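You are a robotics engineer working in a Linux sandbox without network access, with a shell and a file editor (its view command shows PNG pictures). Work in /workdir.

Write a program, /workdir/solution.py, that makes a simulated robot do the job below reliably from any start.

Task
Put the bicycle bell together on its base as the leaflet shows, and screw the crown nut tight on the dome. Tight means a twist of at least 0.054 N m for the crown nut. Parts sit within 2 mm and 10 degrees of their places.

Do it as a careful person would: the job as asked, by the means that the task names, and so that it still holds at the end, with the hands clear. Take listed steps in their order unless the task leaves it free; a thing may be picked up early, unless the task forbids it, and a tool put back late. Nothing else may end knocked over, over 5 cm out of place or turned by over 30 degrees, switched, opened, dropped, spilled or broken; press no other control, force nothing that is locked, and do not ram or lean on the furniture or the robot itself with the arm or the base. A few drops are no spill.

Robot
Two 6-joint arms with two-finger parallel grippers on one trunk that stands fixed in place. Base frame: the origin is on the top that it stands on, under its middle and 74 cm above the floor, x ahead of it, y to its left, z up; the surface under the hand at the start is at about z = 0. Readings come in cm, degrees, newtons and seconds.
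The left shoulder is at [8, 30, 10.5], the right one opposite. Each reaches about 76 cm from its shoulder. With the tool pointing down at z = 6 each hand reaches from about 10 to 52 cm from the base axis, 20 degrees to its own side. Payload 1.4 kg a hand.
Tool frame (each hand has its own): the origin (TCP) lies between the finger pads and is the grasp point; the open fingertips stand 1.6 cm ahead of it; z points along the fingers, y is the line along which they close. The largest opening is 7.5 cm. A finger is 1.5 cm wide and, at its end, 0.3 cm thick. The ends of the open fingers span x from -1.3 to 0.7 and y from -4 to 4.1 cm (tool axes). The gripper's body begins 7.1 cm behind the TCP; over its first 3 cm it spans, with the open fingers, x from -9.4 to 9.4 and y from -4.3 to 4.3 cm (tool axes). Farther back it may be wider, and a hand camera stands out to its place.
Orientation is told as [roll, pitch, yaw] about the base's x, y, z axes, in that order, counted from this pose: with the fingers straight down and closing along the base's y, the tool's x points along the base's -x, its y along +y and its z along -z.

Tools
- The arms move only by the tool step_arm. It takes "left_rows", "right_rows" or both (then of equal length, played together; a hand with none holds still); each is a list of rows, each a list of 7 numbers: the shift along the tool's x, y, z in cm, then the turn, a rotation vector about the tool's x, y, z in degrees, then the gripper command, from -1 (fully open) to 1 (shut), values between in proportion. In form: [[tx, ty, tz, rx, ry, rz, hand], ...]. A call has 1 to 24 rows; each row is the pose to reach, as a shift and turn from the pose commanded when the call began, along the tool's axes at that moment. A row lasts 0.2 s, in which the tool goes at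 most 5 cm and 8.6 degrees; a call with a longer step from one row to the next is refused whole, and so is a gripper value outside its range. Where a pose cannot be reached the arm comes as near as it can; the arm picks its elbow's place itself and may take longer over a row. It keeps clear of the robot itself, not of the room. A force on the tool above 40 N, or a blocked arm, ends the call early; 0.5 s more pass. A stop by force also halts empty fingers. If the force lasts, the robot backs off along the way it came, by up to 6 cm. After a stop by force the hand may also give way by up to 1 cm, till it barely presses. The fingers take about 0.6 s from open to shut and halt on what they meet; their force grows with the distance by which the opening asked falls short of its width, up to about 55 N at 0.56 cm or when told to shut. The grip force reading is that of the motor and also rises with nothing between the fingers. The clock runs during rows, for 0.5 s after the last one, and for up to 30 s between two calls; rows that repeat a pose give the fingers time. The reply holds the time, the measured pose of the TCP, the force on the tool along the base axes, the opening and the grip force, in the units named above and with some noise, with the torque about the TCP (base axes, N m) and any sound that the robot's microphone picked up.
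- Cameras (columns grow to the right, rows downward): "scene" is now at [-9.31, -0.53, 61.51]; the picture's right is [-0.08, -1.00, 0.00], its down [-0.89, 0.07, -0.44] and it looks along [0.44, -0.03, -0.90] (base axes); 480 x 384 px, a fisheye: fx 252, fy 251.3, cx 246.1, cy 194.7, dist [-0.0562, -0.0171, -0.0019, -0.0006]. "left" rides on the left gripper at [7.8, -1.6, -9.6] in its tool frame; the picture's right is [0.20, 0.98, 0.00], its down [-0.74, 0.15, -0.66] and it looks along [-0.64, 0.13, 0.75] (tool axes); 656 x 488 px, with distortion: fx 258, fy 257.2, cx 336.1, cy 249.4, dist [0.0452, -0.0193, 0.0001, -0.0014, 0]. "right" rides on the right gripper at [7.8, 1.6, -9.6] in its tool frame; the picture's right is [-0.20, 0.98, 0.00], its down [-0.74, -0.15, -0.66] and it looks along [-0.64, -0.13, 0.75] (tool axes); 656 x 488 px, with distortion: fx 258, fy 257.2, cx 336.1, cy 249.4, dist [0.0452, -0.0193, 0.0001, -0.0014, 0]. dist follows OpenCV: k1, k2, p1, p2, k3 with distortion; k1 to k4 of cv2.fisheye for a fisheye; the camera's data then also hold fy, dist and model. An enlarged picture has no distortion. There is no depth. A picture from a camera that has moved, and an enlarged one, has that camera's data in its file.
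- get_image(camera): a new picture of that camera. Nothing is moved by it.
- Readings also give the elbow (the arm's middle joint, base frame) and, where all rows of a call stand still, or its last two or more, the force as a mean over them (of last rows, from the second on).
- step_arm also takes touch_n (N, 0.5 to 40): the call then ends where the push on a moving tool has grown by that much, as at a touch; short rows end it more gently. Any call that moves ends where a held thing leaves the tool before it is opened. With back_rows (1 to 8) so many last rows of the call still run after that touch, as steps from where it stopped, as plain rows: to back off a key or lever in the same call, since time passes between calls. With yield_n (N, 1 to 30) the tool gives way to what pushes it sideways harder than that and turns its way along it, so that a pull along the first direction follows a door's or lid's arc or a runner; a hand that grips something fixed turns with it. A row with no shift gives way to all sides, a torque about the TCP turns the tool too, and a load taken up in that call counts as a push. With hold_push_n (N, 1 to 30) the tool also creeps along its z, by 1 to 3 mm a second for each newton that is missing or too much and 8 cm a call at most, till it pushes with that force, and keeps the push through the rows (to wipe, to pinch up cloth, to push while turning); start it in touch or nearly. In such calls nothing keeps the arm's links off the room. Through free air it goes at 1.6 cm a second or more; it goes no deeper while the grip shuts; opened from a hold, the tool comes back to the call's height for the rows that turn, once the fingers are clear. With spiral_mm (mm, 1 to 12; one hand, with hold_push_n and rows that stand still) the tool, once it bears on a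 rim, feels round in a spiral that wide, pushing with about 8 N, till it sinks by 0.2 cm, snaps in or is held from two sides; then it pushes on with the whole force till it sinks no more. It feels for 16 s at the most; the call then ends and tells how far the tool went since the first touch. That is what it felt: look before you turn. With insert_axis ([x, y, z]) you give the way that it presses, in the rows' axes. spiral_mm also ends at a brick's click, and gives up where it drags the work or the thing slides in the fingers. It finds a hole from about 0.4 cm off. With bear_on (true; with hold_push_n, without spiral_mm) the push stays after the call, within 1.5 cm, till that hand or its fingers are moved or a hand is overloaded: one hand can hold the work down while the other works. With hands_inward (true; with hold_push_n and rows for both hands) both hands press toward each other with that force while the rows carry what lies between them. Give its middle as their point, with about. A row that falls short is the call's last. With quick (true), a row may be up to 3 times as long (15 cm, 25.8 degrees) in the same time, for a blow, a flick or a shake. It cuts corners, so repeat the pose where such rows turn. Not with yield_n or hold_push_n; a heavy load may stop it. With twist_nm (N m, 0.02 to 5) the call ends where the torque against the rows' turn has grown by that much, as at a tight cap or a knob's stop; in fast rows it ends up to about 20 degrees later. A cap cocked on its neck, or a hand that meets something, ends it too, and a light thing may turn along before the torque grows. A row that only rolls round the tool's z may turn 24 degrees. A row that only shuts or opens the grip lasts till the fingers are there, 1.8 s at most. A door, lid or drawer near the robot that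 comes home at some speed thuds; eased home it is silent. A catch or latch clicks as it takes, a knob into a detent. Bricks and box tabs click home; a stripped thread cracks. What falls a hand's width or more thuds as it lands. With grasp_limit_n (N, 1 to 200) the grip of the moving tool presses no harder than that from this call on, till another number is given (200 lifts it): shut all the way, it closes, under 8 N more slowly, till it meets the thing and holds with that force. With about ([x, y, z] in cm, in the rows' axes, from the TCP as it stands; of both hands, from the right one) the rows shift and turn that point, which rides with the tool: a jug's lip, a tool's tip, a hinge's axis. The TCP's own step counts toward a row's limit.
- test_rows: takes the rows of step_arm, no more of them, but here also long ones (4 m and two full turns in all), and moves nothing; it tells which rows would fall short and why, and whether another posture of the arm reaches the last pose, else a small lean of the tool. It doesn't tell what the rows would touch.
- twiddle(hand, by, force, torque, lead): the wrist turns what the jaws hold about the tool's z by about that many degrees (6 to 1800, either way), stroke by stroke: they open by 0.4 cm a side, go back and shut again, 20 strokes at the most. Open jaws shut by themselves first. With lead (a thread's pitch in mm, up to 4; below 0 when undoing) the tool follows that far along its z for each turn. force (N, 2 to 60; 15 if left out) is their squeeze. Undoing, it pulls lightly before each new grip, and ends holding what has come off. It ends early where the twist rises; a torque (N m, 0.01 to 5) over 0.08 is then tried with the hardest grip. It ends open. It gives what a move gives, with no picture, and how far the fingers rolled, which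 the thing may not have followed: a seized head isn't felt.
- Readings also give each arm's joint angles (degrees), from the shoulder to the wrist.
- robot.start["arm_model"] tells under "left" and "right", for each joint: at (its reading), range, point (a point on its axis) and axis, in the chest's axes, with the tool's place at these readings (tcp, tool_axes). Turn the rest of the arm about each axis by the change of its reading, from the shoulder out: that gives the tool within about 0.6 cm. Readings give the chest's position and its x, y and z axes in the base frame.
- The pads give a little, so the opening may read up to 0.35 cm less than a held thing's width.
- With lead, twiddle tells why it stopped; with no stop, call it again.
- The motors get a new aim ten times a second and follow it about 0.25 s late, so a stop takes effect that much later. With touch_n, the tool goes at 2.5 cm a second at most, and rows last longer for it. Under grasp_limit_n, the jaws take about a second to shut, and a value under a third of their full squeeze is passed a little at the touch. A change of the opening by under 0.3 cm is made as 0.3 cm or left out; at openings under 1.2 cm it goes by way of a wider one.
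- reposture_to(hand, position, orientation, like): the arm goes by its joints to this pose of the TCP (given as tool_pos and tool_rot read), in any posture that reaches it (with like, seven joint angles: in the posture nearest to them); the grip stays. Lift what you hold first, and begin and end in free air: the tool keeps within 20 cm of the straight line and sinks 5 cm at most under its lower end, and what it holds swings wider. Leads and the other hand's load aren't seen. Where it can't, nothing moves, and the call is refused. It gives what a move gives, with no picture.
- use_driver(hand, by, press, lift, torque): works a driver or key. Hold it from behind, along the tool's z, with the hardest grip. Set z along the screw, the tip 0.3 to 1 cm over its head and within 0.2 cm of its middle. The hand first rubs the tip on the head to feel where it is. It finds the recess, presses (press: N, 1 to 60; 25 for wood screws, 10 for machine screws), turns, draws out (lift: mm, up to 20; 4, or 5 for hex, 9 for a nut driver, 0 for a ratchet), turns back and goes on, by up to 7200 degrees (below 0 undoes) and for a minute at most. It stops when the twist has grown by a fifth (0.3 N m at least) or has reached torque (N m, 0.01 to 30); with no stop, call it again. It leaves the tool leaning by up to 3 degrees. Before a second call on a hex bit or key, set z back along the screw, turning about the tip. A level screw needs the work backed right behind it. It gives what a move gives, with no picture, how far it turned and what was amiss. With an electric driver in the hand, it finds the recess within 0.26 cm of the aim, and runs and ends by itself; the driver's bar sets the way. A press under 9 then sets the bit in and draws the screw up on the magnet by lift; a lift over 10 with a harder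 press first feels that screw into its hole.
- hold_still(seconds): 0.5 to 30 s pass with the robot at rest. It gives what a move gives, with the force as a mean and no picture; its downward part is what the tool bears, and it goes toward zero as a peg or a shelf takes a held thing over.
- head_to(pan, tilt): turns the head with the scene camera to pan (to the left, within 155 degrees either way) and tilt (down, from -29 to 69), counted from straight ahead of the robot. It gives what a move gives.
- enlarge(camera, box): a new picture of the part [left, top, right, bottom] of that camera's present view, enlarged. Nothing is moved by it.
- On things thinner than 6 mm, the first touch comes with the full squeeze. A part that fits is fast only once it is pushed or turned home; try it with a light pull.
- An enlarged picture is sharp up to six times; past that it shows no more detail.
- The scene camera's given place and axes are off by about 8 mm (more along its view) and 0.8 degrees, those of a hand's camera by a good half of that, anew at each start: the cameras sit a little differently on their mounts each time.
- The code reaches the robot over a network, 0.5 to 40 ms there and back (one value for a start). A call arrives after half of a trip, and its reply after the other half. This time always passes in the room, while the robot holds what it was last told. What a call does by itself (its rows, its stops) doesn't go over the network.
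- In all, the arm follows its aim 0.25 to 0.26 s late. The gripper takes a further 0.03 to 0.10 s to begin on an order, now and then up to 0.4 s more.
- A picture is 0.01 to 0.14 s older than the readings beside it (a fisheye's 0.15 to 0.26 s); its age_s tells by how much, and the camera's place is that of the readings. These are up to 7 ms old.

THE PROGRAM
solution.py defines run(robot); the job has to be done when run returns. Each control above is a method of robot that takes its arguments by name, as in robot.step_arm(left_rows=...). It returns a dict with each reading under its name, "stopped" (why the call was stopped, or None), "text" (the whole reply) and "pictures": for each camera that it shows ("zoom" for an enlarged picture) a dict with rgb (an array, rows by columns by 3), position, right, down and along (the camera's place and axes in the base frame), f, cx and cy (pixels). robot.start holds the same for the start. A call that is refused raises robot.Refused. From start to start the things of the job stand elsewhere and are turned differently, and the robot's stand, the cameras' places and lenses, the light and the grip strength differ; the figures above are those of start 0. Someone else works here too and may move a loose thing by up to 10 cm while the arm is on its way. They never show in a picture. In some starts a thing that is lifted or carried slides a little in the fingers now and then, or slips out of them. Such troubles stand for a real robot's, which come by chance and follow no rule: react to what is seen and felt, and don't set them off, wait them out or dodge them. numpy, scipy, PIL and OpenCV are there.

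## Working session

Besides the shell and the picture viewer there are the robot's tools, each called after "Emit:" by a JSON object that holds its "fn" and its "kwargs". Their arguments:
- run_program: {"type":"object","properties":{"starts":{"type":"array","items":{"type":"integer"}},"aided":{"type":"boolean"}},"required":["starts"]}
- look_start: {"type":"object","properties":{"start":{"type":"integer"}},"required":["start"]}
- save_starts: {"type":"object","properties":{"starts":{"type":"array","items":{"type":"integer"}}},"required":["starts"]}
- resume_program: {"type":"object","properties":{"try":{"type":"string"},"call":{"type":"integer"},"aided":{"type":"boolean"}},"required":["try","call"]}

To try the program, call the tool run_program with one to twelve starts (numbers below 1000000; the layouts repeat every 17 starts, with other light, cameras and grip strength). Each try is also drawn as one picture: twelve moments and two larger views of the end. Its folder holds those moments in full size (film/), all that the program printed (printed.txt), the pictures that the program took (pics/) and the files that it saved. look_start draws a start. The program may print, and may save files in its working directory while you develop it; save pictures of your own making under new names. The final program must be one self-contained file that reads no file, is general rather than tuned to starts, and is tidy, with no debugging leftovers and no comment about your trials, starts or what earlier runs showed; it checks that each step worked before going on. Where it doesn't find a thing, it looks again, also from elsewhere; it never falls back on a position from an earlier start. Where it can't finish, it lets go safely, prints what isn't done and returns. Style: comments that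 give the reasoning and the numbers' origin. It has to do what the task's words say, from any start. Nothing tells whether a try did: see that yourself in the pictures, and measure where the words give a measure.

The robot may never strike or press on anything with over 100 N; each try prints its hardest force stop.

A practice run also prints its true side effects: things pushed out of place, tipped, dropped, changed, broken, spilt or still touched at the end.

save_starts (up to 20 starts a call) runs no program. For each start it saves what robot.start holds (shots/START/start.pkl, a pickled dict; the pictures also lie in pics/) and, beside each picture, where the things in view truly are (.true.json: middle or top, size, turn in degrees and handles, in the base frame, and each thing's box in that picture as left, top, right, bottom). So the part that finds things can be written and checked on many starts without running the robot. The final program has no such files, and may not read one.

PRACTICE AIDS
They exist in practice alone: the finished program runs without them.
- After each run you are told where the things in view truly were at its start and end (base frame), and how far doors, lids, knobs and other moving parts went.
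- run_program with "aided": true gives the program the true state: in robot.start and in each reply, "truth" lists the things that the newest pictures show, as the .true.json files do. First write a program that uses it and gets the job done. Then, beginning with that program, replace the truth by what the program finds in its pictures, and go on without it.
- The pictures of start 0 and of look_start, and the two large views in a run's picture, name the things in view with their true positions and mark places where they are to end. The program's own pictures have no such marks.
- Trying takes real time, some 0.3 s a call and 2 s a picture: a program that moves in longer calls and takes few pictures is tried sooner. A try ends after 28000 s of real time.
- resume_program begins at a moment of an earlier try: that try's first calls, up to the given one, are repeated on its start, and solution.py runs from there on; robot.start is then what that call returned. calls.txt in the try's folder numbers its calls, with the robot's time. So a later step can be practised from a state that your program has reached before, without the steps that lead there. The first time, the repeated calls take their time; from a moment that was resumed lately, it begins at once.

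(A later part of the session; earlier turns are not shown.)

```bash
cd /workdir && cat src/58_place.py
```

```text
# ----------------------------------------------------------------------------------------------
# Keeping track of where things are.
# ----------------------------------------------------------------------------------------------

def note(*words): pass


class Head:
    """The scene camera; `camera` is the best guess of its pose."""

    def __init__(self, robot):
        self.robot, self.lens, self.camera, self.cast = robot, None, None, np.zeros(2)

    def turn(self, pan, tilt):
        self.robot.head_to(pan=pan, tilt=tilt)
        self.lens = self.robot.get_image(camera="scene")["pictures"]["scene"]
        self.camera = camera_pose(self.lens)

    def look(self, point, span):
        return enlarged(self.robot, "scene", self.lens, self.camera, self.cast, point, span)

    def overview(self):
        place, along = self.camera[:3, 3], self.camera[:3, 2]
        return self.look(place - along * place[2] / along[2], 32)


class Workplace:
    """The table as the cameras show it, and the hands' ways over it. All poses count from the base as first seen."""

    def __init__(self, robot):
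        self.robot, self.room, self.parts, self.head = robot, Room(), kit(), Head(robot)
        self.arms = [Arm(robot, side) for side in ("left", "right")]
        self.bell, self.leaflet = None, None
        self.places, self.fitted = {}, []  # each part's last known pose; the parts that are in
        self.looks = {part: [] for part in self.parts}  # the directions from which each part has been inspected

    def other(self, arm):
        return self.arms[1 - self.arms.index(arm)]

    def set_bell(self, T):
        for part in self.fitted:
            self.set_place(part, T @ inv(self.bell) @ self.places[part])
        self.bell = self.room.bell = T
        dots = BASE.dots(0.12)
        self.room.clouds["base"] = apply(T, np.r_[dots[dots[:, 2] > -0.3], thinned(dots, 0.4)])

    def set_place(self, part, T):
        self.places[part] = T
        self.room.clouds[part.name] = apply(T, part.dots)

    def forget(self, part):
        self.places.pop(part, None)
        self.room.clouds.pop(part.name, None)

    def in_cup(self, point):
        x, y, z = apply(inv(self.bell), point)
        return np.hypot(x, y) < 4.5 and z > -1.0

    def screens(self, near, without=None, reach=8.0):
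        """What may hide a thing from a hand's camera, apart from the base: the fingers, and the parts near it."""
        solid = fingers(self.arms[0].width).at(self.arms[0].tool) + fingers(self.arms[1].width).at(self.arms[1].tool)
        for part, T in self.places.items():
            if part is not without and norm(T[:3, 3] - near) < reach:
                solid += part.solid.at(T)
        return solid

    def all_screens(self, without):
        solid = self.screens(self.bell[:3, 3], without, np.inf) + BASE.at(self.bell)
        return solid if self.leaflet is None else solid + LEAFLET.at(self.leaflet)

    def arm_screens(self):
        return self.arms[0].solid() + self.arms[1].solid()

    # ---- moving about

    def travel(self, arm, goal, load=None):
        """Takes the first free way that the robot, which knows its own body best, has nothing against."""
        self.room.clouds["other arm"] = self.other(arm).solid().dots(1.5)
        try:
            paths = map(arm.path, islice(free_ways(self.room, arm, goal, load), 5))
            aims = next((aims for aims in paths if not arm.shortfall(aims)), None)
        finally:
            del self.room.clouds["other arm"]
        if aims is None:
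            raise NoWay(f"the {arm.side} hand has no free way")
        arm.swing(aims)

    def park(self, arm):
        """Draws the hand back to beside its shoulder, where it hides nothing from the head."""
        home = arm.chain.inverse(hand_pose((24, 40 * arm.outward, 14)))[0]
        if np.abs(arm.angles - home).max() > 3:
            self.travel(arm, home)

    def viewpoints(self, arm, targets, offsets, screens, shunned):
        """Postures from which the hand's camera sees the targets, as (merit, joint angles, direction of view).

        The targets' middle is at one of the offsets in the tool's axes; the shunned directions count less.
        """
        point = targets.mean(0)
        tools = np.array([hand_pose(point, yaw, pitch) @ pose(np.negative(spot))
                          for spot, pitch, yaw in product(offsets, (-8, -22), range(-180, 180, 15))])
        angles = arm.angles_for(tools)
        tools, angles = (values[arm.leeway(angles) > 2.5] for values in (tools, angles))
        if not len(tools):
            return []
        gaps = self.room.clearance(arm, angles)
        found = []
        for camera, posture, gap in zip((tools @ arm.mount)[gaps > 1.5], angles[gaps > 1.5], gaps[gaps > 1.5]):
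            ray = point - camera[:3, 3]
            novelty = min([60.0] + [angle_between(ray, other) for other in shunned])
            merit = 3 * in_sight(camera, targets, screens).mean() + 0.1 * min(gap, 4) + 0.015 * novelty - 0.04 * norm(ray)
            # Steep views show most; the hand should look in from its own side, and not move further than it must.
            merit += -0.01 * angle_between(ray, -UP) - 0.3 * arm.outward * unit(ray)[1] - 0.002 * norm(posture - arm.angles)
            found.append((merit, posture, ray))
        return found

    def go_and_look(self, options):
        """Takes up the best of the viewpoints, given as (merit, joint angles, direction, arm), that has a free way."""
        for _, posture, ray, arm in sorted(options, key=lambda option: -option[0])[:6]:
            try:
                arm.opening = 7.5
                self.travel(arm, posture)
                return arm, ray
            except NoWay:
                continue
        raise NoWay("no hand finds a place to look from")

    # ---- the base, and what the arms learn from it

    def find_base(self):
        """The base's pose as the head sees it, and the picture; its blue plinth is about 8 cm across."""
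        wide, screens, best = self.head.overview(), self.arm_screens(), Fit(None)
        for _, pixel in patches(wide, BLUE, 8.0, screens)[:8]:
            x, y, _ = wide.ground(pixel, 3.0)
            # The base bears out some 3/4 of its edges; the leaflet's drawings of it, up to 1/2.
            picture = self.head.look((x, y, 3.0), 14) if best.support < 0.68 else None
            if picture is not None:
                guesses = [level(x, y, -TABLE_TOP, yaw) for yaw in range(-90, 91, 10)]
                fit = search([picture], BASE, guesses, flat(5), (2, 2, 1, 0.8, 0.8, 5), screens, rough=True)[0]
                note("find base", "", fit, guesses[9], [picture], BASE, screens)
                fit.pictures, best = [picture], max(best, fit, key=lambda fit: fit.support)
        if best.support < 0.58:
            raise Trouble("the bell's base isn't to be seen")
        return best.T, best.pictures[0]

    def find_kit(self):
        """Finds base, board and leaflet. Base and board stand level on the table, which corrects the camera's pose."""
        base, close = self.find_base()
        wide, screens = self.head.overview(), self.arm_screens() + BASE.at(base)
        guesses = [base @ level(0, 0, 0, yaw) for yaw in range(-30, 31, 5)]
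        board = search([wide], BOARD, guesses, flat(8), (2, 2, 0.3, 0.3, 0.3, 3), screens)[0]
        if board.support < 0.55:
            raise Trouble("the board isn't to be seen")
        both = refine([close, wide], BASE + BOARD.at(inv(base) @ board.T), base, (2, 2, 1, 0.8, 0.8, 1))
        note("board", board.support, both, base, [wide], BOARD, screens)
        self.set_bell(level(*both.T[:2, 3], -TABLE_TOP, yaw_of(both.T)))
        wide.camera = close.camera = self.head.camera = self.bell @ inv(both.T) @ self.head.camera
        board = refine([close, wide], BOARD, self.bell @ inv(base) @ board.T, (1, 1, 1, 1, 1, 2), screens).T
        self.room.board = level(*board[:2, 3], -TABLE_TOP, yaw_of(board))
        pegs = BOARD.dots(0.25)
        self.room.clouds["pegs"] = apply(self.room.board, pegs[pegs[:, 2] > BOARD_TOP + 0.1])
        self.head.cast = colour_cast(close, self.room.board)

        # The leaflet stands somewhere behind the board and about faces the robot.
        guesses = [level(self.bell[0, 3] + 20, self.bell[1, 3], 0, yaw) for yaw in range(-30, 31, 4)]
        guesses = [shifted(T, (dx, dy, 0)) for T in guesses for dx in (-6, 6) for dy in (-10, 10)]
        fit = search([wide], LEAFLET, guesses, np.diag((6, 10, 0))[:2], (3, 3, 0.2, 0.3, 1, 3), screens, tries=6)[0]
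        note("leaflet", "", fit, guesses[0], [wide], LEAFLET, screens)
        if fit.support < 0.65:
            raise Trouble("the leaflet, which the hands must keep clear of, isn't to be seen")
        self.leaflet = fit.T
        self.room.clouds["leaflet"] = apply(fit.T, LEAFLET.dots(1.0))

    def find_fingers(self, arm):
        """Learns where the camera sits on the hand, from the fingers in its picture."""
        arm.open_to(4.9)
        tool = arm.tool
        picture = arm.look(apply(tool, 0.6 * UP), 3.6)
        axes = picture.camera[:3, :3].T
        guesses = [shifted(tool, axes[2] * depth) for depth in (0, -0.6, 0.6, -1.2, 1.2)]
        fit = search([picture], fingers(arm.width), guesses, 1.5 * axes[:2], (0.5, 0.5, 0.5, 0.4, 0.15, 0.4))[0]
        note("fingers", arm.side, fit, tool, [picture], fingers(arm.width), None)
        if fit.support > 0.55:
            arm.mount = inv(fit.T) @ picture.camera
        return fit.support > 0.55

    def sight(self, arm, height=0.5, span=3.6, unsure=False):
        """A picture of the base whose camera is placed by the base in it; the arm learns from it."""
        picture = arm.look(apply(self.bell, height * UP), span)
        screens, fit = self.screens(self.bell[:3, 3]), Fit(self.bell)
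        if not unsure:
            fit = search([picture], BASE, [self.bell], flat(0.5), (0.3, 0.3, 0.3, 0.5, 0.5, 0.5), screens, tries=1)[0]
        if fit.support < 0.65:
            # Readings may be 6 degrees off at first, which makes 4 cm; once learnt, the joints' play leaves 1.5 cm.
            guesses = [self.bell @ level(0, 0, z, yaw) for yaw in ((0, -5, 5) if unsure else (0,)) for z in (0, -1, 1)]
            wider = search([picture], BASE, guesses, flat(4.0 if unsure else 1.5), (2, 2, 2, 6, 6, 6), screens)[0]
            wider = refine([picture], BASE, wider.T, (2, 2, 2, 6, 6, 6), screens, reaches=(5, 3))
            fit = wider if wider.support > fit.support + 0.05 else fit
        note("base", arm.side, fit, self.bell, [picture], BASE, screens, arm)
        if fit.support < 0.58:
            raise Trouble(f"the {arm.side} camera doesn't find the base where it was")
        arm.learn(self.bell, fit)
        picture.camera = self.bell @ inv(fit.T) @ picture.camera
        return picture

    def calibrate(self, arm):
        """Looks at the base from several sides, which shows what the arm's readings get wrong."""
        sights = 0
        for x, y, z, yaw, pitch in ((-4, 12, 17, -45, -20), (-9, 4, 16, 0, -15), (0, 10, 16, -90, -15), (-4, 5, 14, -30, -5),
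                                    (-6, 8, 17, -20, -20), (-2, 14, 15, -70, -15)):
            T = hand_pose(self.bell[:3, 3] * (1, 1, 0) + (x, arm.outward * y, z), arm.outward * yaw, pitch)
            try:
                posture = within_reach(arm, T)
                if self.room.clearance(arm, posture[None])[0] < 1.0:
                    continue
                self.travel(arm, posture)
                arm.cast = colour_cast(self.sight(arm, -1.0, 7.0, unsure=True), self.room.board)
                sights += 1
            except Trouble as trouble:
                note("calibrate", trouble)
            if sights == 4:
                break
        if sights < 2:
            raise Trouble(f"the {arm.side} camera doesn't find the base")
        self.park(arm)

    def survey(self):
        for pan, tilt in ((0, 55), (20, 50), (-20, 50), (0, 45)):
            try:
                self.head.turn(pan, tilt)
                self.find_kit()
                break
            except Trouble as trouble:
                print(f"With the head at {pan}, {tilt}: {trouble}.")
        else:
            raise Trouble("the kit isn't to be seen")
        for arm in self.arms:
            self.park(arm)
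        self.review()
        for arm in self.arms:
            # Dark fingers show badly against a shadow, but well against the board.
            for T in (None, hand_pose(self.bell[:3, 3] * (1, 1, 0) + (-6, arm.outward * 12, 17))):
                if T is not None:
                    self.travel(arm, within_reach(arm, T))
                if self.find_fingers(arm):
                    break
            else:
                raise Trouble(f"the {arm.side} camera doesn't find its fingers")
            arm.opening = 7.5
            self.calibrate(arm)

    def check_base(self):
        """Follows the base if it has been moved."""
        picture, screens = self.head.look(self.bell[:3, 3] - 3 * UP, 10), self.screens(self.bell[:3, 3])
        fit = search([picture], BASE, [self.bell], flat(1.0), (1, 1, 0.01, 0.01, 0.01, 3), screens, tries=1)[0]
        note("check base", "", fit, self.bell)
        T = fit.T if fit.support > 0.55 else self.find_base()[0]
        if norm(T[:2, 3] - self.bell[:2, 3]) > 0.5 or abs(yaw_of(T) - yaw_of(self.bell)) > 2.5:
            self.set_bell(level(*T[:2, 3], -TABLE_TOP, yaw_of(T)))
            for arm in self.arms:
                arm.doubt(0.5, 1.5)
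                self.calibrate(arm)

    # ---- the parts

    def tiles(self, columns):
        """Pictures from the head, each of some 20 cm of the table within the hands' reach."""
        pictures = (self.head.look((x, self.bell[1, 3] + y, 0), 10) for x in (10, 26, 44) for y in columns)
        return [picture for picture in pictures if picture is not None]

    def candidates(self, part, pictures, screens, most=6):
        """Grounded fits of the part at the clearest patches of its colour; the likeliest comes first."""
        spots = [(clearness, picture, pixel) for picture in pictures
                 for clearness, pixel in patches(picture, part.colour, part.girth, screens) if picture.inside(pixel, 12)]
        points, fits = [], []
        for _, picture, pixel in sorted(spots, key=lambda spot: -spot[0]):
            point = picture.ground(pixel, self.room.floor(picture.ground(pixel, 0.5)) + 0.5) - 0.5 * UP
            # The robot's own feet are no parts, and nothing can be taken from behind the leaflet.
            taken = min(norm(point[:2]) - 6.5, *(norm((point - arm.chain.points[0])[:2]) - 6.5 for arm in self.arms))
            if taken < 0 or apply(inv(self.leaflet), point)[0] > 2 or any(norm(point - other) < 1 for other in points):
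                continue
            points.append(point)
            fit, eye = identify(picture, part, point, 0.3 * part.size + 0.3, screens)[0], picture.camera[:3, 3]
            # From 1 cm nearer, so that a part on a peg isn't taken to lie behind the peg.
            fit.T = self.room.grounded(part, shifted(fit.T, unit(eye - point)), eye)
            fit.pictures = [picture]
            fits.append(fit)
            if len(fits) == most:
                break
        return sorted(fits, key=lambda fit: -fit.score)

    def review(self):
        """With both hands drawn back, checks that things are where they were, and looks for those that aren't."""
        for arm in self.arms:
            self.park(arm)
        self.check_base()
        tiles, arms = self.tiles((-21, 0, 21)), self.arm_screens()
        # The spring is the least plain, so it comes last, when the others are known.
        for part in sorted(self.parts, key=lambda part: part.colour is BLACK):
            if part in self.fitted:
                continue
            screens, least = self.all_screens(part) + arms, 0.3
            if part in self.places:
                T = self.places[part]
                if self.in_cup(T[:3, 3]) or in_sight(self.head.camera, apply(T, part.dots[::9]), screens).mean() < 0.6:
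                    continue
                tile = min(tiles, key=lambda tile: norm(tile.pixels(T[:3, 3]) - (tile.width / 2, tile.height / 2)))
                fit = search([tile], part.solid, [T], flat(1.0), (0.6, 0.6, 0.3, 2, 2, 3), screens, tries=2)[0]
                least = max(least, judge([tile], part, fit, screens).score + 0.1)
                note("still", part.name, round(fit.score, 2))
                if fit.score > 0.45:
                    continue
            for fit in self.candidates(part, tiles, screens)[:1]:
                note("scan", f"{part.name} {fit.score:.2f}", fit, self.bell, fit.pictures, part.solid, screens)
                if fit.score > least:
                    self.set_place(part, fit.T)

    def look_at(self, part, point, radius):
        """Brings the hand that sees the place best to look at it; gives that hand."""
        targets = point + at_height(np.r_[circle(radius, n=10), circle(radius / 2, n=6)], 0.3)
        screens, shunned = self.all_screens(part), self.looks[part][-4:]
        offsets = [(1.5, 0, depth) for depth in (7, 11, 15) if depth > 1.5 * radius]
        options = [(*option, arm) for arm in self.arms for option in self.viewpoints(arm, targets, offsets, screens, shunned)]
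        if options:
            self.park(self.other(max(options, key=lambda option: option[0])[3]))
        arm, ray = self.go_and_look(options)
        self.looks[part].append(ray)
        try:
            self.sight(arm, -1.0, 7.0)
        except Trouble:
            pass  # It isn't always in view; the arm's pose is then known a little less well.
        return arm

    def inspect(self, part, point, radius):
        """A close look for the part within `radius` of a point on the floor. Gives the likeliest fit."""
        try:
            arm = self.look_at(part, point, part.size / 2 + radius / 3)
        except NoWay:
            return Fit(self.bell)
        picture = arm.look(point + 0.5 * UP, 0.6 * part.size + radius)
        screens = self.screens(point, part) + BASE.at(self.bell)
        fit = scrutinise(picture, part, point, radius, screens, self.room)
        note("inspect", f"{part.name} {fit.score:.2f} t{tilt_of(fit.T):.0f}", fit, level(*point), [picture], part.solid, screens)
        if fit.score < FOUND or not self.in_cup(apply(fit.T, part.middle)):
            fit.T = self.room.grounded(part, fit.T, picture.camera[:3, 3])
            return fit
        # In the cup it may lie on anything, so the other hand's camera has to tell its height.
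        self.stand_by(self.other(arm), apply(fit.T, part.dots[::9]), arm.tool, part)
        both = self.watch(arm, part, fit.T, 1.0, 8.0)
        fit.T = both.T if both.support > 0.5 else fit.T
        return fit

    def leads(self, part):
        """Places where the part may be, with their radius: the likeliest first, then further and further afield."""
        def under(T):
            middle = apply(T, part.middle)
            return np.r_[middle[:2], apply(T, part.dots)[:, 2].min()], 1.5

        if part in self.places:
            T = self.places[part]
            yield under(T)
            self.forget(part)
        for arm in self.arms:
            self.park(arm)
        screens = self.all_screens(part) + self.arm_screens()
        fits = self.candidates(part, self.tiles((-42, -21, 0, 21, 42)), screens, 10)
        yield from (under(fit.T) for fit in fits[:2] if fit.score > 0.3)
        # The head doesn't see well into the cup, nor behind the base.
        yield from [(apply(self.bell, 0.5 * UP), 2.8)] * 2
        yield from ((apply(self.bell, (7, y, BOARD_TOP)), 4.0) for y in (3, -3))
        yield from (under(fit.T) for fit in fits[:5] if 0.1 < fit.score <= 0.3)
        yield from ((apply(self.bell, (x, 0, PLINTH[2])), 4.0) for x in (-2.5, 2.5))
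        for x, y in product((4, -10, -22), (12, -12, 28, -28)):
            point = self.bell[:3, 3] * (1, 1, 0) + (x, y, 0)
            try:
                arm = self.look_at(part, point, 8.0)
            except NoWay:
                continue
            fits = self.candidates(part, [arm.look(point, 11)], self.all_screens(part))
            yield from (under(fit.T) for fit in fits[:2] if fit.score > 0.3)

    def locate(self, part):
        for point, radius in self.leads(part):
            fit = self.inspect(part, point, radius)
            middle = apply(fit.T, part.middle)
            if 0.2 < fit.score < FOUND + 0.1 or fit.score > FOUND and radius > 3:
                # A faint or distant sighting is followed up from another side.
                again = self.inspect(part, np.r_[middle[:2], apply(fit.T, part.dots)[:, 2].min()], 1.5)
                fit = again if again.score > fit.score - 0.2 else fit
            if fit.score > FOUND:
                self.set_place(part, fit.T)
                return fit.T
        raise Lost(f"the {part.name} isn't to be found")

    # ---- seeing a part at the base with both hands' cameras

    def stand_by(self, arm, targets, tool, part, roll=20.0):
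        """Brings a hand to where its camera sees the targets from the side.

        The other hand works at about that pose, or up to 4 cm above it, and may roll by so much either way.
        """
        worker = self.other(arm)
        postures = np.array([within_reach(worker, shifted(tool, height * UP)) for height in (0, 4)]).repeat(7, 0)
        postures[:, -1] = np.clip(postures[:, -1] + roll * np.tile(np.linspace(-1, 1, 7), 2), *(0.95 * worker.chain.limits[-1]))
        taken = np.concatenate([worker.solid(posture).dots(2.0) for posture in (worker.angles, *postures)])
        taken = thinned(taken, 1.5)
        screens = self.screens(self.bell[:3, 3], part) + BASE.at(self.bell) + fingers(worker.width).at(tool)
        shunned = [targets.mean(0) - (tool @ worker.mount)[:3, 3]]

        def apart(posture):
            hand = hand_gap(apply(inv(arm.poses_at(posture)[0]), taken), 0.0, 7.5)
            return min(hand.min(), link_gaps(arm, posture, taken)[0])

        options = self.viewpoints(arm, targets, [(-19, 0, 13), (-23, 0, 15), (-27, 0, 17), (-30, 0, 15)], screens, shunned)
        gaps, least = [apart(posture) for _, posture, _ in options], 0.0
        # The arms' shapes are known to about 3 cm, so the robot is asked, too, whether they would meet.
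        for _ in range(3):
            self.go_and_look([(merit + 0.15 * min(gap, 5), *rest, arm) for (merit, *rest), gap in zip(options, gaps) if gap > least])
            note("stand by", arm.side, apart(arm.angles), norm(targets.mean(0) - (arm.tool @ arm.mount)[:3, 3]))
            if "other arm" not in worker.shortfall(list(worker.chain.forward(postures)[0])):
                return
            least = apart(arm.angles) + 2.5
            if least > max(gaps):
                return

    def both_sights(self, arm, part, T):
        height = np.clip(apply(inv(self.bell) @ T, part.middle)[2], 0.5, 2.2)
        # With the dome on, only the plinth and the bar show where the base is.
        span = 3.6 if self.parts.index(part) < 7 else 5.1
        return [self.sight(hand, height, span) for hand in (arm, self.other(arm))]

    def watch(self, arm, part, T, radius, lean=0.0, pictures=None):
        """Fits a part at the base that lies within `radius` and about `lean` degrees of pose T."""
        self.set_place(part, T)
        pictures = pictures or self.both_sights(arm, part, T)
        screens = self.screens(T[:3, 3], part) + BASE.at(self.bell)
        turns = [np.zeros(3)] + [axis * angle for axis in np.r_[np.eye(3), -np.eye(3)]
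                                 for angle in np.arange(lean, 0, -7.0)]
        guesses = [swung(T, apply(T, part.middle), turn @ arm.tool[:3, :3].T) for turn in turns]
        fit = search(pictures, part.solid, guesses, np.eye(3) * radius, (0.2, 0.2, 0.2, 2, 2, 2), screens,
                     tries=min(len(turns) + 2, 8))[0]
        fit.T, fit.pictures = part.like(fit.T, T), pictures
        note("watch", part.name, fit, T, pictures, part.solid, screens)
        return fit
```

```bash
cd /workdir && cat src/30_vision.py src/35_find.py
```

```text
# ----------------------------------------------------------------------------------------------
# Pictures, and fitting solids to the edges in them.
# ----------------------------------------------------------------------------------------------

def camera_pose(data):
    axes = np.stack([data["right"], data["down"], data["along"]], 1)
    return pose(data["position"], Rotation.from_matrix(axes).as_matrix())


def box_around(lens, camera, point, span):
    """The box in a camera's own, distorted view that covers `span` cm to each side of the point, or None."""
    seen = apply(inv(camera), point)
    if seen[2] < 0.3 * norm(seen):
        return None
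    K = np.array([[lens["f"], 0, lens["cx"]], [0, lens.get("fy", lens["f"]), lens["cy"]], [0, 0, 1.0]])
    project = cv2.fisheye.projectPoints if lens.get("model") == "fisheye" else cv2.projectPoints
    middle = project(seen[None, None], np.zeros(3), np.zeros(3), K, np.array(lens["dist"], float))[0].ravel()
    size = np.array(lens["rgb"].shape[1::-1])
    if (middle < 10).any() or (middle > size - 10).any():
        return None
    # Pictures are sharp up to six times, so a smaller box would show nothing more.
    half = np.clip(span * lens["f"] / seen[2] * size / size[1], size / 12, size / 2)
    middle = np.clip(middle, half, size - half)
    return [int(v) for v in np.r_[middle - half, middle + half]]


class Picture:
    """An enlarged picture, which has no distortion; `camera` is the best guess of its camera's pose."""

    def __init__(self, data, camera, cast=(0.0, 0.0)):
        self.rgb = np.asarray(data["rgb"], np.float32)
        self.height, self.width = self.rgb.shape[:2]
        self.f = np.array([data["f"], data.get("fy", data["f"])], float)
        self.centre = np.array([data["cx"], data["cy"]], float)
        self.camera, self.cast = camera, cast
        self.maps = {}

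    def pixels(self, points):
        return self.project(apply(inv(self.camera), points))

    def ground(self, pixels, height):
        """Where the pixels' rays meet the level plane at that height."""
        rays = self.rays(pixels) @ self.camera[:3, :3].T
        return self.camera[:3, 3] + rays * (height - self.camera[2, 3]) / np.minimum(rays[..., 2:], -1e-3)

    def project(self, points):
        return points[..., :2] / np.maximum(points[..., 2:], 1e-3) * self.f + self.centre

    def rays(self, pixels):
        flat = (np.asarray(pixels, float) - self.centre) / self.f
        return np.concatenate([flat, np.ones_like(flat[..., :1])], -1)

    def inside(self, pixels, margin=0):
        return ((pixels >= margin) & (pixels <= np.array([self.width, self.height]) - 1 - margin)).all(-1)

    def read(self, pixels, image=None):
        grid = pixels.reshape(len(pixels), -1, 2).astype(np.float32)
        image = self.rgb if image is None else image
        values = cv2.remap(image, grid, None, cv2.INTER_LINEAR, borderMode=cv2.BORDER_REPLICATE)
        return values.reshape(pixels.shape[:-1] + image.shape[2:])


def enlarged(robot, name, lens, camera, cast, point, span):
    """A new, enlarged picture around the point, or None if that is out of the camera's view."""
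    box = box_around(lens, camera, point, span)
    return box and Picture(robot.enlarge(camera=name, box=box)["pictures"]["zoom"], camera, cast)


def hidden(points, triangles, slack=0.03):
    """Which points lie behind one of the triangles, as seen from the origin."""
    normal = np.cross(triangles[:, 1] - triangles[:, 0], triangles[:, 2] - triangles[:, 0])
    reach = (normal * triangles[:, 0]).sum(1)
    facing = (reach < -1e-9) & (triangles[:, :, 2].min(1) > 0.1)
    triangles, normal, reach = triangles[facing], normal[facing], reach[facing]
    corners = (triangles[..., :2] / triangles[..., 2:]).astype(np.float32)
    flat = (points[:, :2] / points[:, 2:]).astype(np.float32)
    low, high = corners.min(1), corners.max(1)
    u, v = flat[:, :1], flat[:, 1:]
    i, j = np.nonzero((u >= low[:, 0]) & (u <= high[:, 0]) & (v >= low[:, 1]) & (v <= high[:, 1]))
    a = corners[j] - flat[i, None]
    b = np.roll(a, -1, 1)
    within = (a[..., 0] * b[..., 1] - a[..., 1] * b[..., 0] <= 0).all(1)
    i, j = i[within], j[within]
    behind = ((points[i] * normal[j]).sum(1) - reach[j]) / norm(normal[j], axis=1) < -slack / 3
    behind &= (1 - reach[j] / np.minimum((points[i] * normal[j]).sum(1), -1e-12)) * points[i, 2] > slack
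    result = np.zeros(len(points), bool)
    result[i[behind]] = True
    return result


def in_sight(camera, points, screens):
    """Which points, given in the room's axes, the screens leave open to a camera with that pose."""
    return ~hidden(apply(inv(camera), points), apply(inv(camera), screens.triangles))


def visible_edges(picture, solid, T, screens=None, count=400):
    """About `count` points on the edges that show: their edge, share along it, place, and normal in the picture."""
    view = inv(picture.camera)
    T = view @ T
    ends = apply(T, solid.ends)
    facing = np.einsum("ekj,ej->ek", solid.normals @ T[:3, :3].T, ends.mean(1)) < 0
    shows = np.where(solid.sharp, facing.any(1), facing[:, 0] != facing[:, 1]) & (ends[:, :, 2].min(1) > 1)
    pixels = picture.project(ends)
    shows &= (pixels.max(1) > 0).all(1) & (pixels.min(1) < (picture.width, picture.height)).all(1)
    edges = np.nonzero(shows)[0]
    run = pixels[edges, 1] - pixels[edges, 0]
    length = norm(run, axis=1)
    total = np.cumsum(np.minimum(length, 2 * picture.width))
    if not len(edges) or total[-1] < 8:
        return np.zeros(0, int), np.zeros(0), np.zeros((0, 3)), np.zeros((0, 2))
    step = max(2.0, total[-1] / (1.5 * count))
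    marks = np.arange(step / 2, total[-1], step)
    k = np.searchsorted(total, marks)
    share = 1 - (total[k] - marks) / np.diff(total, prepend=0)[k]
    edges = edges[k]
    points = solid.ends[edges, 0] * (1 - share[:, None]) + solid.ends[edges, 1] * share[:, None]
    seen = apply(T, points)
    triangles = apply(T, solid.triangles)
    if screens is not None:
        triangles = np.concatenate([triangles, apply(view, screens.triangles)])
    good = picture.inside(picture.project(seen), 3) & ~hidden(seen, triangles)
    across = unit(run[k][:, ::-1] * (1, -1))
    return edges[good], share[good], points[good], across[good]


def edge_candidates(picture, pixels, across, reach, blur):
    """For each pixel, the three clearest edges within `reach` along its normal: distances and weights."""
    pad = int(3 * blur + 2)
    steps = np.arange(-reach - pad, reach + pad + 1.0)
    along = across[:, ::-1] * (1, -1)
    grid = (pixels[:, None, None] + steps[None, :, None, None] * across[:, None, None]
            + np.arange(-2.0, 2.1)[None, None, :, None] * along[:, None, None] * min(blur, 1.0))
    profile = picture.read(grid).mean(2)
    k = np.arange(-pad + 1, pad)
    bell = np.exp(-0.5 * (k / blur) ** 2)
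    slope = cv2.filter2D(profile, -1, (k * bell / np.abs(k * bell).sum() * 2)[None].astype(np.float32))
    shade = cv2.filter2D(profile, -1, (bell / bell.sum())[None].astype(np.float32)).mean(2) + 25.0
    power = norm(slope, axis=2)
    left, middle, right = power[:, pad - 1:-pad - 1], power[:, pad:-pad], power[:, pad + 1:-pad + 1]
    contrast = np.where((middle > left) & (middle >= right), middle / shade[:, pad:-pad], 0)
    place = steps[pad:-pad] + 0.5 * (left - right) / np.minimum(left - 2 * middle + right, -1e-6)
    best = np.argsort(-contrast, 1)[:, :3]
    contrast, place = np.take_along_axis(contrast, best, 1), np.take_along_axis(place, best, 1)
    # Grain makes steps of up to about 4 % of the brightness; an edge of 25 % is as sure as any.
    weight = np.clip((contrast - 0.04) / 0.21, 0, 1) * np.minimum(1, 2.5 * contrast / np.maximum(contrast[:, :1], 1e-6))
    return np.where(weight > 0, place, 1e3), weight


def match(distance, weight, moved, width):
    """Takes the likeliest candidate of each edge point; gives its distance and a weight that drops outliers."""
    gap = distance - moved[:, None]
    merit = weight / (1 + (gap / width) ** 2) ** 2
    best = merit.argmax(1)[:, None]
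    return np.take_along_axis(gap, best, 1)[:, 0], np.take_along_axis(merit, best, 1)[:, 0]


def pixel_rates(picture, T, points, across):
    """How far each edge point moves along its normal per cm of shift and degree of turn in the solid's axes."""
    T = inv(picture.camera) @ T
    seen = apply(T, points)
    pull = across * picture.f / seen[:, 2:]
    pull = np.c_[pull, -(pull * seen[:, :2]).sum(1) / seen[:, 2]] @ T[:3, :3]
    return np.c_[pull, np.radians(np.cross(points, pull))]


class Fit:
    """A fitted pose, the share of the solid's visible edges that the picture bears out, and their number."""

    def __init__(self, T, support=0.0, count=0, covariance=None):
        self.T, self.support, self.count, self.covariance, self.score = T, support, count, covariance, 0.0
        self.pictures = None


def refine(pictures, solid, T, doubt, screens=None, prior=None, reaches=(10, 5, 3), count=400):
    """Fits a pose to the pictures' edges. `doubt` says how far it may lie from `prior`, along and about the room's axes."""
    prior = T if prior is None else prior
    axes = np.kron(np.eye(2), prior[:3, :3])
    stiffness = axes.T @ np.diag(np.asarray(doubt, float) ** -2.0) @ axes
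    for reach in reaches:
        views = []
        for picture in pictures:
            _, _, points, across = visible_edges(picture, solid, T, screens, count)
            if len(points) >= 12:
                pixels = picture.pixels(apply(T, points))
                found = edge_candidates(picture, pixels, across, reach, 1.0 if reach < 6 else 1.5)
                views.append((picture, points, across, pixels, *found))
        if not views:
            return Fit(T)
        for width in np.geomspace(reach * 0.6, max(reach * 0.25, 1.0), 6):
            H, pull, borne = stiffness.copy(), stiffness @ offset(T, prior), []
            for picture, points, across, pixels, distance, weight in views:
                moved = ((picture.pixels(apply(T, points)) - pixels) * across).sum(1)
                gap, merit = match(distance, weight, moved, width)
                J = pixel_rates(picture, T, points, across)
                # Neighbouring edge points err alike, so all of them count as some 60 measurements of 0.5 px.
                W = merit * min(1.0, 60.0 / len(points)) / 0.5 ** 2
                H, pull = H + (J.T * W) @ J, pull + (J.T * W) @ gap
                borne.append(match(distance, np.sqrt(weight), moved, 2.0)[1])
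            step = np.linalg.solve(H, pull)
            T = T @ pose(step[:3], step[3:])
    borne = np.concatenate(borne)
    return Fit(T, borne.mean(), len(borne), inv(H))


def edge_maps(picture, shrink):
    """For eight directions, how clearly an edge with that normal passes each pixel of the shrunken picture."""
    if shrink not in picture.maps:
        small = cv2.resize(picture.rgb, None, fx=1 / shrink, fy=1 / shrink, interpolation=cv2.INTER_AREA)
        tones = np.log(cv2.GaussianBlur(small, (0, 0), 0.7) + 25.0)
        du, dv = (cv2.Sobel(tones, -1, *d, scale=0.25) for d in ((1, 0), (0, 1)))
        power = (du * du + dv * dv).sum(2) + 1e-9
        clear = np.clip((np.sqrt(power) - 0.04) / 0.2, 0, 1)
        maps = []
        for angle in np.arange(8) * np.pi / 8:
            share = ((du * np.cos(angle) + dv * np.sin(angle)) ** 2).sum(2) / power
            response = (clear * share ** 4).astype(np.float32)
            # Less the surroundings' mean, so that a patch full of edges doesn't match everything.
            maps.append(cv2.GaussianBlur(response, (0, 0), 0.8) - 0.7 * cv2.blur(response, (13, 13)))
        picture.maps[shrink] = maps
    return picture.maps[shrink]


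def sweep(picture, solid, T, shifts, screens, shrink):
    """How well the solid's edges, moved by each of the shifts, meet the picture's; and how many edge points show."""
    _, _, points, across = visible_edges(picture, solid, T, screens, 200)
    if len(points) < 12:
        return np.zeros(shifts.shape[:-1]), 0
    middle = apply(T, solid.middle())
    moves = (picture.pixels(middle + shifts) - picture.pixels(middle)) / shrink
    r = int(min(np.abs(moves).max(), picture.width / shrink)) + 2
    maps = [np.pad(m, r + 1) for m in edge_maps(picture, shrink)]
    cells = np.round((picture.pixels(apply(T, points)) + 0.5) / shrink - 0.5).astype(int) + 1
    bins = np.round(np.arctan2(across[:, 1], across[:, 0]) * 8 / np.pi).astype(int) % 8
    score = sum(maps[k][v:v + 2 * r + 1, u:u + 2 * r + 1] for (u, v), k in zip(cells, bins)) / len(points)
    return picture.read(moves + r, score), len(points)


def search(pictures, solid, guesses, spans, doubt, screens=None, tries=4, rough=False):
    """Fits near each guess, which may be off by up to the two or three vectors in `spans`. The best fit comes first.

    Rough guesses, 10 degrees apart, are compared with coarser pictures, and only unlike ones are followed up.
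    """
    middle, starts = apply(guesses[0], solid.middle()), []
    scales = np.array([picture.f[0] / max(norm(middle - picture.camera[:3, 3]), 1.0) for picture in pictures])
    shrinks = np.clip(scales * solid.size() / (40 if rough else 70), 1, 8 if rough else 4).astype(int)
    step = (shrinks / scales).min()
    marks = [np.linspace(-1, 1, 2 * int(norm(span) / step) + 3) for span in spans]
    shares = np.stack(np.meshgrid(*marks, indexing="ij"), -1)
    shifts = shares @ np.array(spans, float)
    for T in guesses:
        scores, counts = zip(*(sweep(p, solid, T, shifts, screens, shrink) for p, shrink in zip(pictures, shrinks)))
        score = np.average(scores, 0, np.sqrt(counts) + 1e-6) * (1 - 0.1 * (shares ** 2).sum(-1))
        peaks = score >= maximum_filter(score, 5)
        starts += [(score[peaks][k], shifted(T, shifts[peaks][k])) for k in np.argsort(-score[peaks])[:tries]]
    chosen = []
    for _, T in sorted(starts, key=lambda start: -start[0]):
        gaps = (offset(other, T) for other in chosen)
        if not rough or all(norm(gap[3:]) > 25 or norm(gap[:3]) > 0.4 * solid.size() for gap in gaps):
            chosen.append(T)
        if len(chosen) == tries:
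            break
    reaches = (2 + 2 * shrinks.max(), *([7] if shrinks.max() > 4 else []), 4, 3)
    return sorted((refine(pictures, solid, T, doubt, screens, reaches=reaches, count=250) for T in chosen),
                  key=lambda fit: -fit.support)


def flat(radius):
    """Spans for a search along the ground."""
    return np.eye(3)[:2] * radius


# ----------------------------------------------------------------------------------------------
# Finding a part in a picture: colour says where to look, edges say what lies there and how.
# ----------------------------------------------------------------------------------------------

FOUND = 0.45  # in close-ups, a part that is there scores 0.65 and more, and other things below 0.3


def colour_cast(picture, board):
    """What light and camera add to the colours, judged by the board's."""
    grid = np.array(list(product(np.linspace(-1, 1, 21), repeat=2))) * BOARD_HALF
    pixels = picture.pixels(apply(board, at_height(grid, BOARD_TOP)))
    tones = np.log(picture.read(pixels) + 8.0)
    casts = tones[:, ::2] - tones[:, 1:2] - WOOD
    casts = casts[picture.inside(pixels) & (norm(casts, axis=1) < 0.17)]
    return np.median(casts, 0) if len(casts) > 20 else np.zeros(2)


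def tinted(picture, colour, girth):
    """The picture shrunk until `girth` cm make 8 pixels, as 1 where it has that colour; and how far it was shrunk."""
    middle = picture.ground(np.array([picture.width, picture.height]) / 2, 1.0)
    shrink = max(1.0, girth * picture.f[0] / apply(inv(picture.camera), middle)[2] / 8)
    tones = np.log(cv2.resize(picture.rgb, None, fx=1 / shrink, fy=1 / shrink, interpolation=cv2.INTER_AREA) + 8.0)
    # A median follows the step between table and board, and passes over what is as small as the thing sought.
    light = tones.mean(2) - cv2.medianBlur(np.uint8(40 * tones.mean(2)), 19) / 40
    tints = np.dstack([tones[..., ::2] - tones[..., 1:2] - picture.cast, light])
    return ((tints > colour[0]) & (tints < colour[1])).all(2).astype(np.float32), shrink


def silhouette(picture, solid):
    corners = apply(inv(picture.camera), solid.triangles)
    facing = (np.cross(corners[:, 1], corners[:, 2]) * corners[:, 0]).sum(1) < 0
    corners = picture.project(corners[facing & (corners[..., 2].min(1) > 1)])
    corners = corners[(corners.max(1) > 0).all(1) & (corners.min(1) < (picture.width, picture.height)).all(1)]
    mask = np.zeros(picture.rgb.shape[:2], np.float32)
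    for triangle in corners.astype(np.int32):
        cv2.fillConvexPoly(mask, triangle, 1)
    return cv2.dilate(mask, np.ones((7, 7), np.uint8))


def patches(picture, colour, girth, screens=None):
    """Where patches of that colour and about that many cm across stand out: (clearness, pixel), the clearest first."""
    mask, shrink = tinted(picture, colour, girth)
    if screens is not None:
        mask *= 1 - cv2.resize(silhouette(picture, screens), mask.shape[::-1], interpolation=cv2.INTER_AREA)
    near, far = (cv2.GaussianBlur(mask, (0, 0), blur, borderType=cv2.BORDER_REPLICATE) for blur in (2.5, 6.0))
    score = near - 1.3 * far
    rows, columns = np.nonzero((score >= maximum_filter(score, 9)) & (score > 0.04))
    return sorted(zip(score[rows, columns], (np.c_[columns, rows] + 0.5) * shrink), key=lambda patch: -patch[0])


def judge(pictures, part, fit, screens):
    """Scores a fit by the edges that it explains, less those it doesn't, and by the part's colour.

    A part that is there scores 0.6 to 1.5. Parts mostly lie upright, which settles close calls.
    """
    for picture in pictures:
        dots = apply(fit.T, part.dots[::3])
        pixels = picture.pixels(dots)
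        pixels = pixels[picture.inside(pixels) & in_sight(picture.camera, dots, screens)]
        mask, shrink = tinted(picture, part.colour, part.girth)
        colour = picture.read((pixels + 0.5) / shrink - 0.5, mask).mean() if len(pixels) else 0.0
        # Asked for that many points, visible_edges gives one every 2 pixels.
        length = 2 * len(visible_edges(picture, part.solid, fit.T, screens, 10000)[0])
        length *= apply(inv(picture.camera), dots[0])[2] / picture.f[0]
        support = fit.support - (0.35 if tilt_of(fit.T) < 30 else 0.4)
        # Edges shorter than twice the part's size, as of a part that is mostly hidden, are borne out by chance too often.
        evidence = np.sqrt(length / part.size) * min(1.0, length / part.size / 2)
        fit.score += support * evidence * min(1.0, 0.1 + 2.5 * colour) / len(pictures)
    return fit


def identify(picture, part, point, radius, screens):
    """How the part may lie, if it rests within `radius` of a point on the floor. The likeliest fit comes first."""
    fits = []
    for rest in part.rests:
        fits += search([picture], part.solid, shifted(part.lying(rest), point), flat(radius), (0.6, 0.6, 0.6, 5, 5, 10),
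                       screens, tries=2 if fits else 4, rough=True)
    return sorted((judge([picture], part, fit, screens) for fit in fits), key=lambda fit: -fit.score)


def lean_of(part, T):
    """The turn, in the room's axes, that would lay the part on the nearest of its resting faces."""
    ups = np.concatenate([part.spins[:, :3, :3] @ rest for rest in part.rests]) @ T[:3, :3].T
    return turn_between(ups[ups[:, 2].argmax()], UP)


def ribs_show(picture, T):
    """From 0.2 to 1, how plainly the spring's turns show. A shadow along an edge has its shape and colour, but no ribs."""
    facing = bearing(apply(inv(T), picture.camera[:3, 3])[1:] - (0, COIL_RADIUS))
    lines = [[(x * COIL_PITCH, *across) for x in np.arange(-4, 4, 1 / 6)]
             for across in circle(COIL_RADIUS, (0, COIL_RADIUS), 3, (facing - 30, facing + 30))]
    power = np.abs(np.fft.rfft(picture.read(picture.pixels(apply(T, lines))).mean(-1))) ** 2
    note("ribs", power[:, 7:10].sum() / (power[:, 3:].sum() + 1e-6))
    # Eight turns were sampled. Mere grain has up to 1/4 of its power near their frequency; ribs have over 1/2.
    return np.clip(4 * power[:, 7:10].sum() / (power[:, 3:].sum() + 1e-6) - 1, 0.2, 1)


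def holes_show(picture, part, T, screens):
    """From 0.6 to 1.4, how well the holes are where pose T has them. Little else tells gear and nut from upside down."""
    fit = refine([picture], part.solid.markings(), T, (0.01,) * 6, screens, reaches=(3,))
    return 0.6 + 0.8 * fit.support if fit.count else 1.0


def polish(picture, part, fit, screens, room):
    """Finds out, in a close-up, whether the part lies flat or leans on something, such as the board's edge."""
    middle, eye = apply(fit.T, part.middle), picture.camera[:3, 3]
    flat_down = swung(fit.T, middle, lean_of(part, fit.T))
    depths = [shifted(flat_down, unit(eye - middle) * nearer) for nearer in (0, 0.7, -0.7)]
    best = search([picture], part.solid, depths, flat(0.5), (0.6, 0.6, 0.6, 0.1, 0.1, 8), screens, tries=3)[0]
    leanings = room.leanings(part, room.grounded(part, flat_down, eye))
    if best.support < 0.7 or len(leanings) > 1:
        turns = np.concatenate([circle(8 * k, n=6 * k) for k in (1, 2, 3, 4)])
        guesses = [swung(T, apply(T, part.middle), (*turn, yaw))
                   for T, turn, yaw in product(depths[:2], turns, (0,) if part.round else (-7, 0, 7))]

        def merit(fit):
            # Three more degrees of freedom gain about 0.03 by chance. A lean that nothing known explains counts less.
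            odd = norm(leanings + lean_of(part, fit.T), axis=1).min()
            return fit.support - min(0.03 + 0.004 * odd, 0.1) * (fit is not best)
        best = max([best, *search([picture], part.solid, guesses, flat(0.7), (0.6, 0.6, 0.6, 10, 10, 10), screens, tries=15)],
                   key=merit)
    judge([picture], part, best, screens)
    best.score *= ribs_show(picture, best.T) if part.colour is BLACK else holes_show(picture, part, best.T, screens)
    return best


def scrutinise(picture, part, point, radius, screens, room):
    """The likeliest fit of the part in a close-up, within `radius` of a point on the floor."""
    fits = identify(picture, part, point, radius, screens)
    fits = [polish(picture, part, fit, screens, room) for fit in fits[:4] if fit.score > fits[0].score - 0.5]
    best = max(fits, key=lambda fit: fit.score)
    if part.round and not part.two_faced and best.score > 0.2:
        # Upside down it has nearly the same outline.
        over = polish(picture, part, Fit(turned(best.T, part.middle, (180, 0, 0))), screens, room)
        best = max(best, over, key=lambda fit: fit.score)
    return best
```

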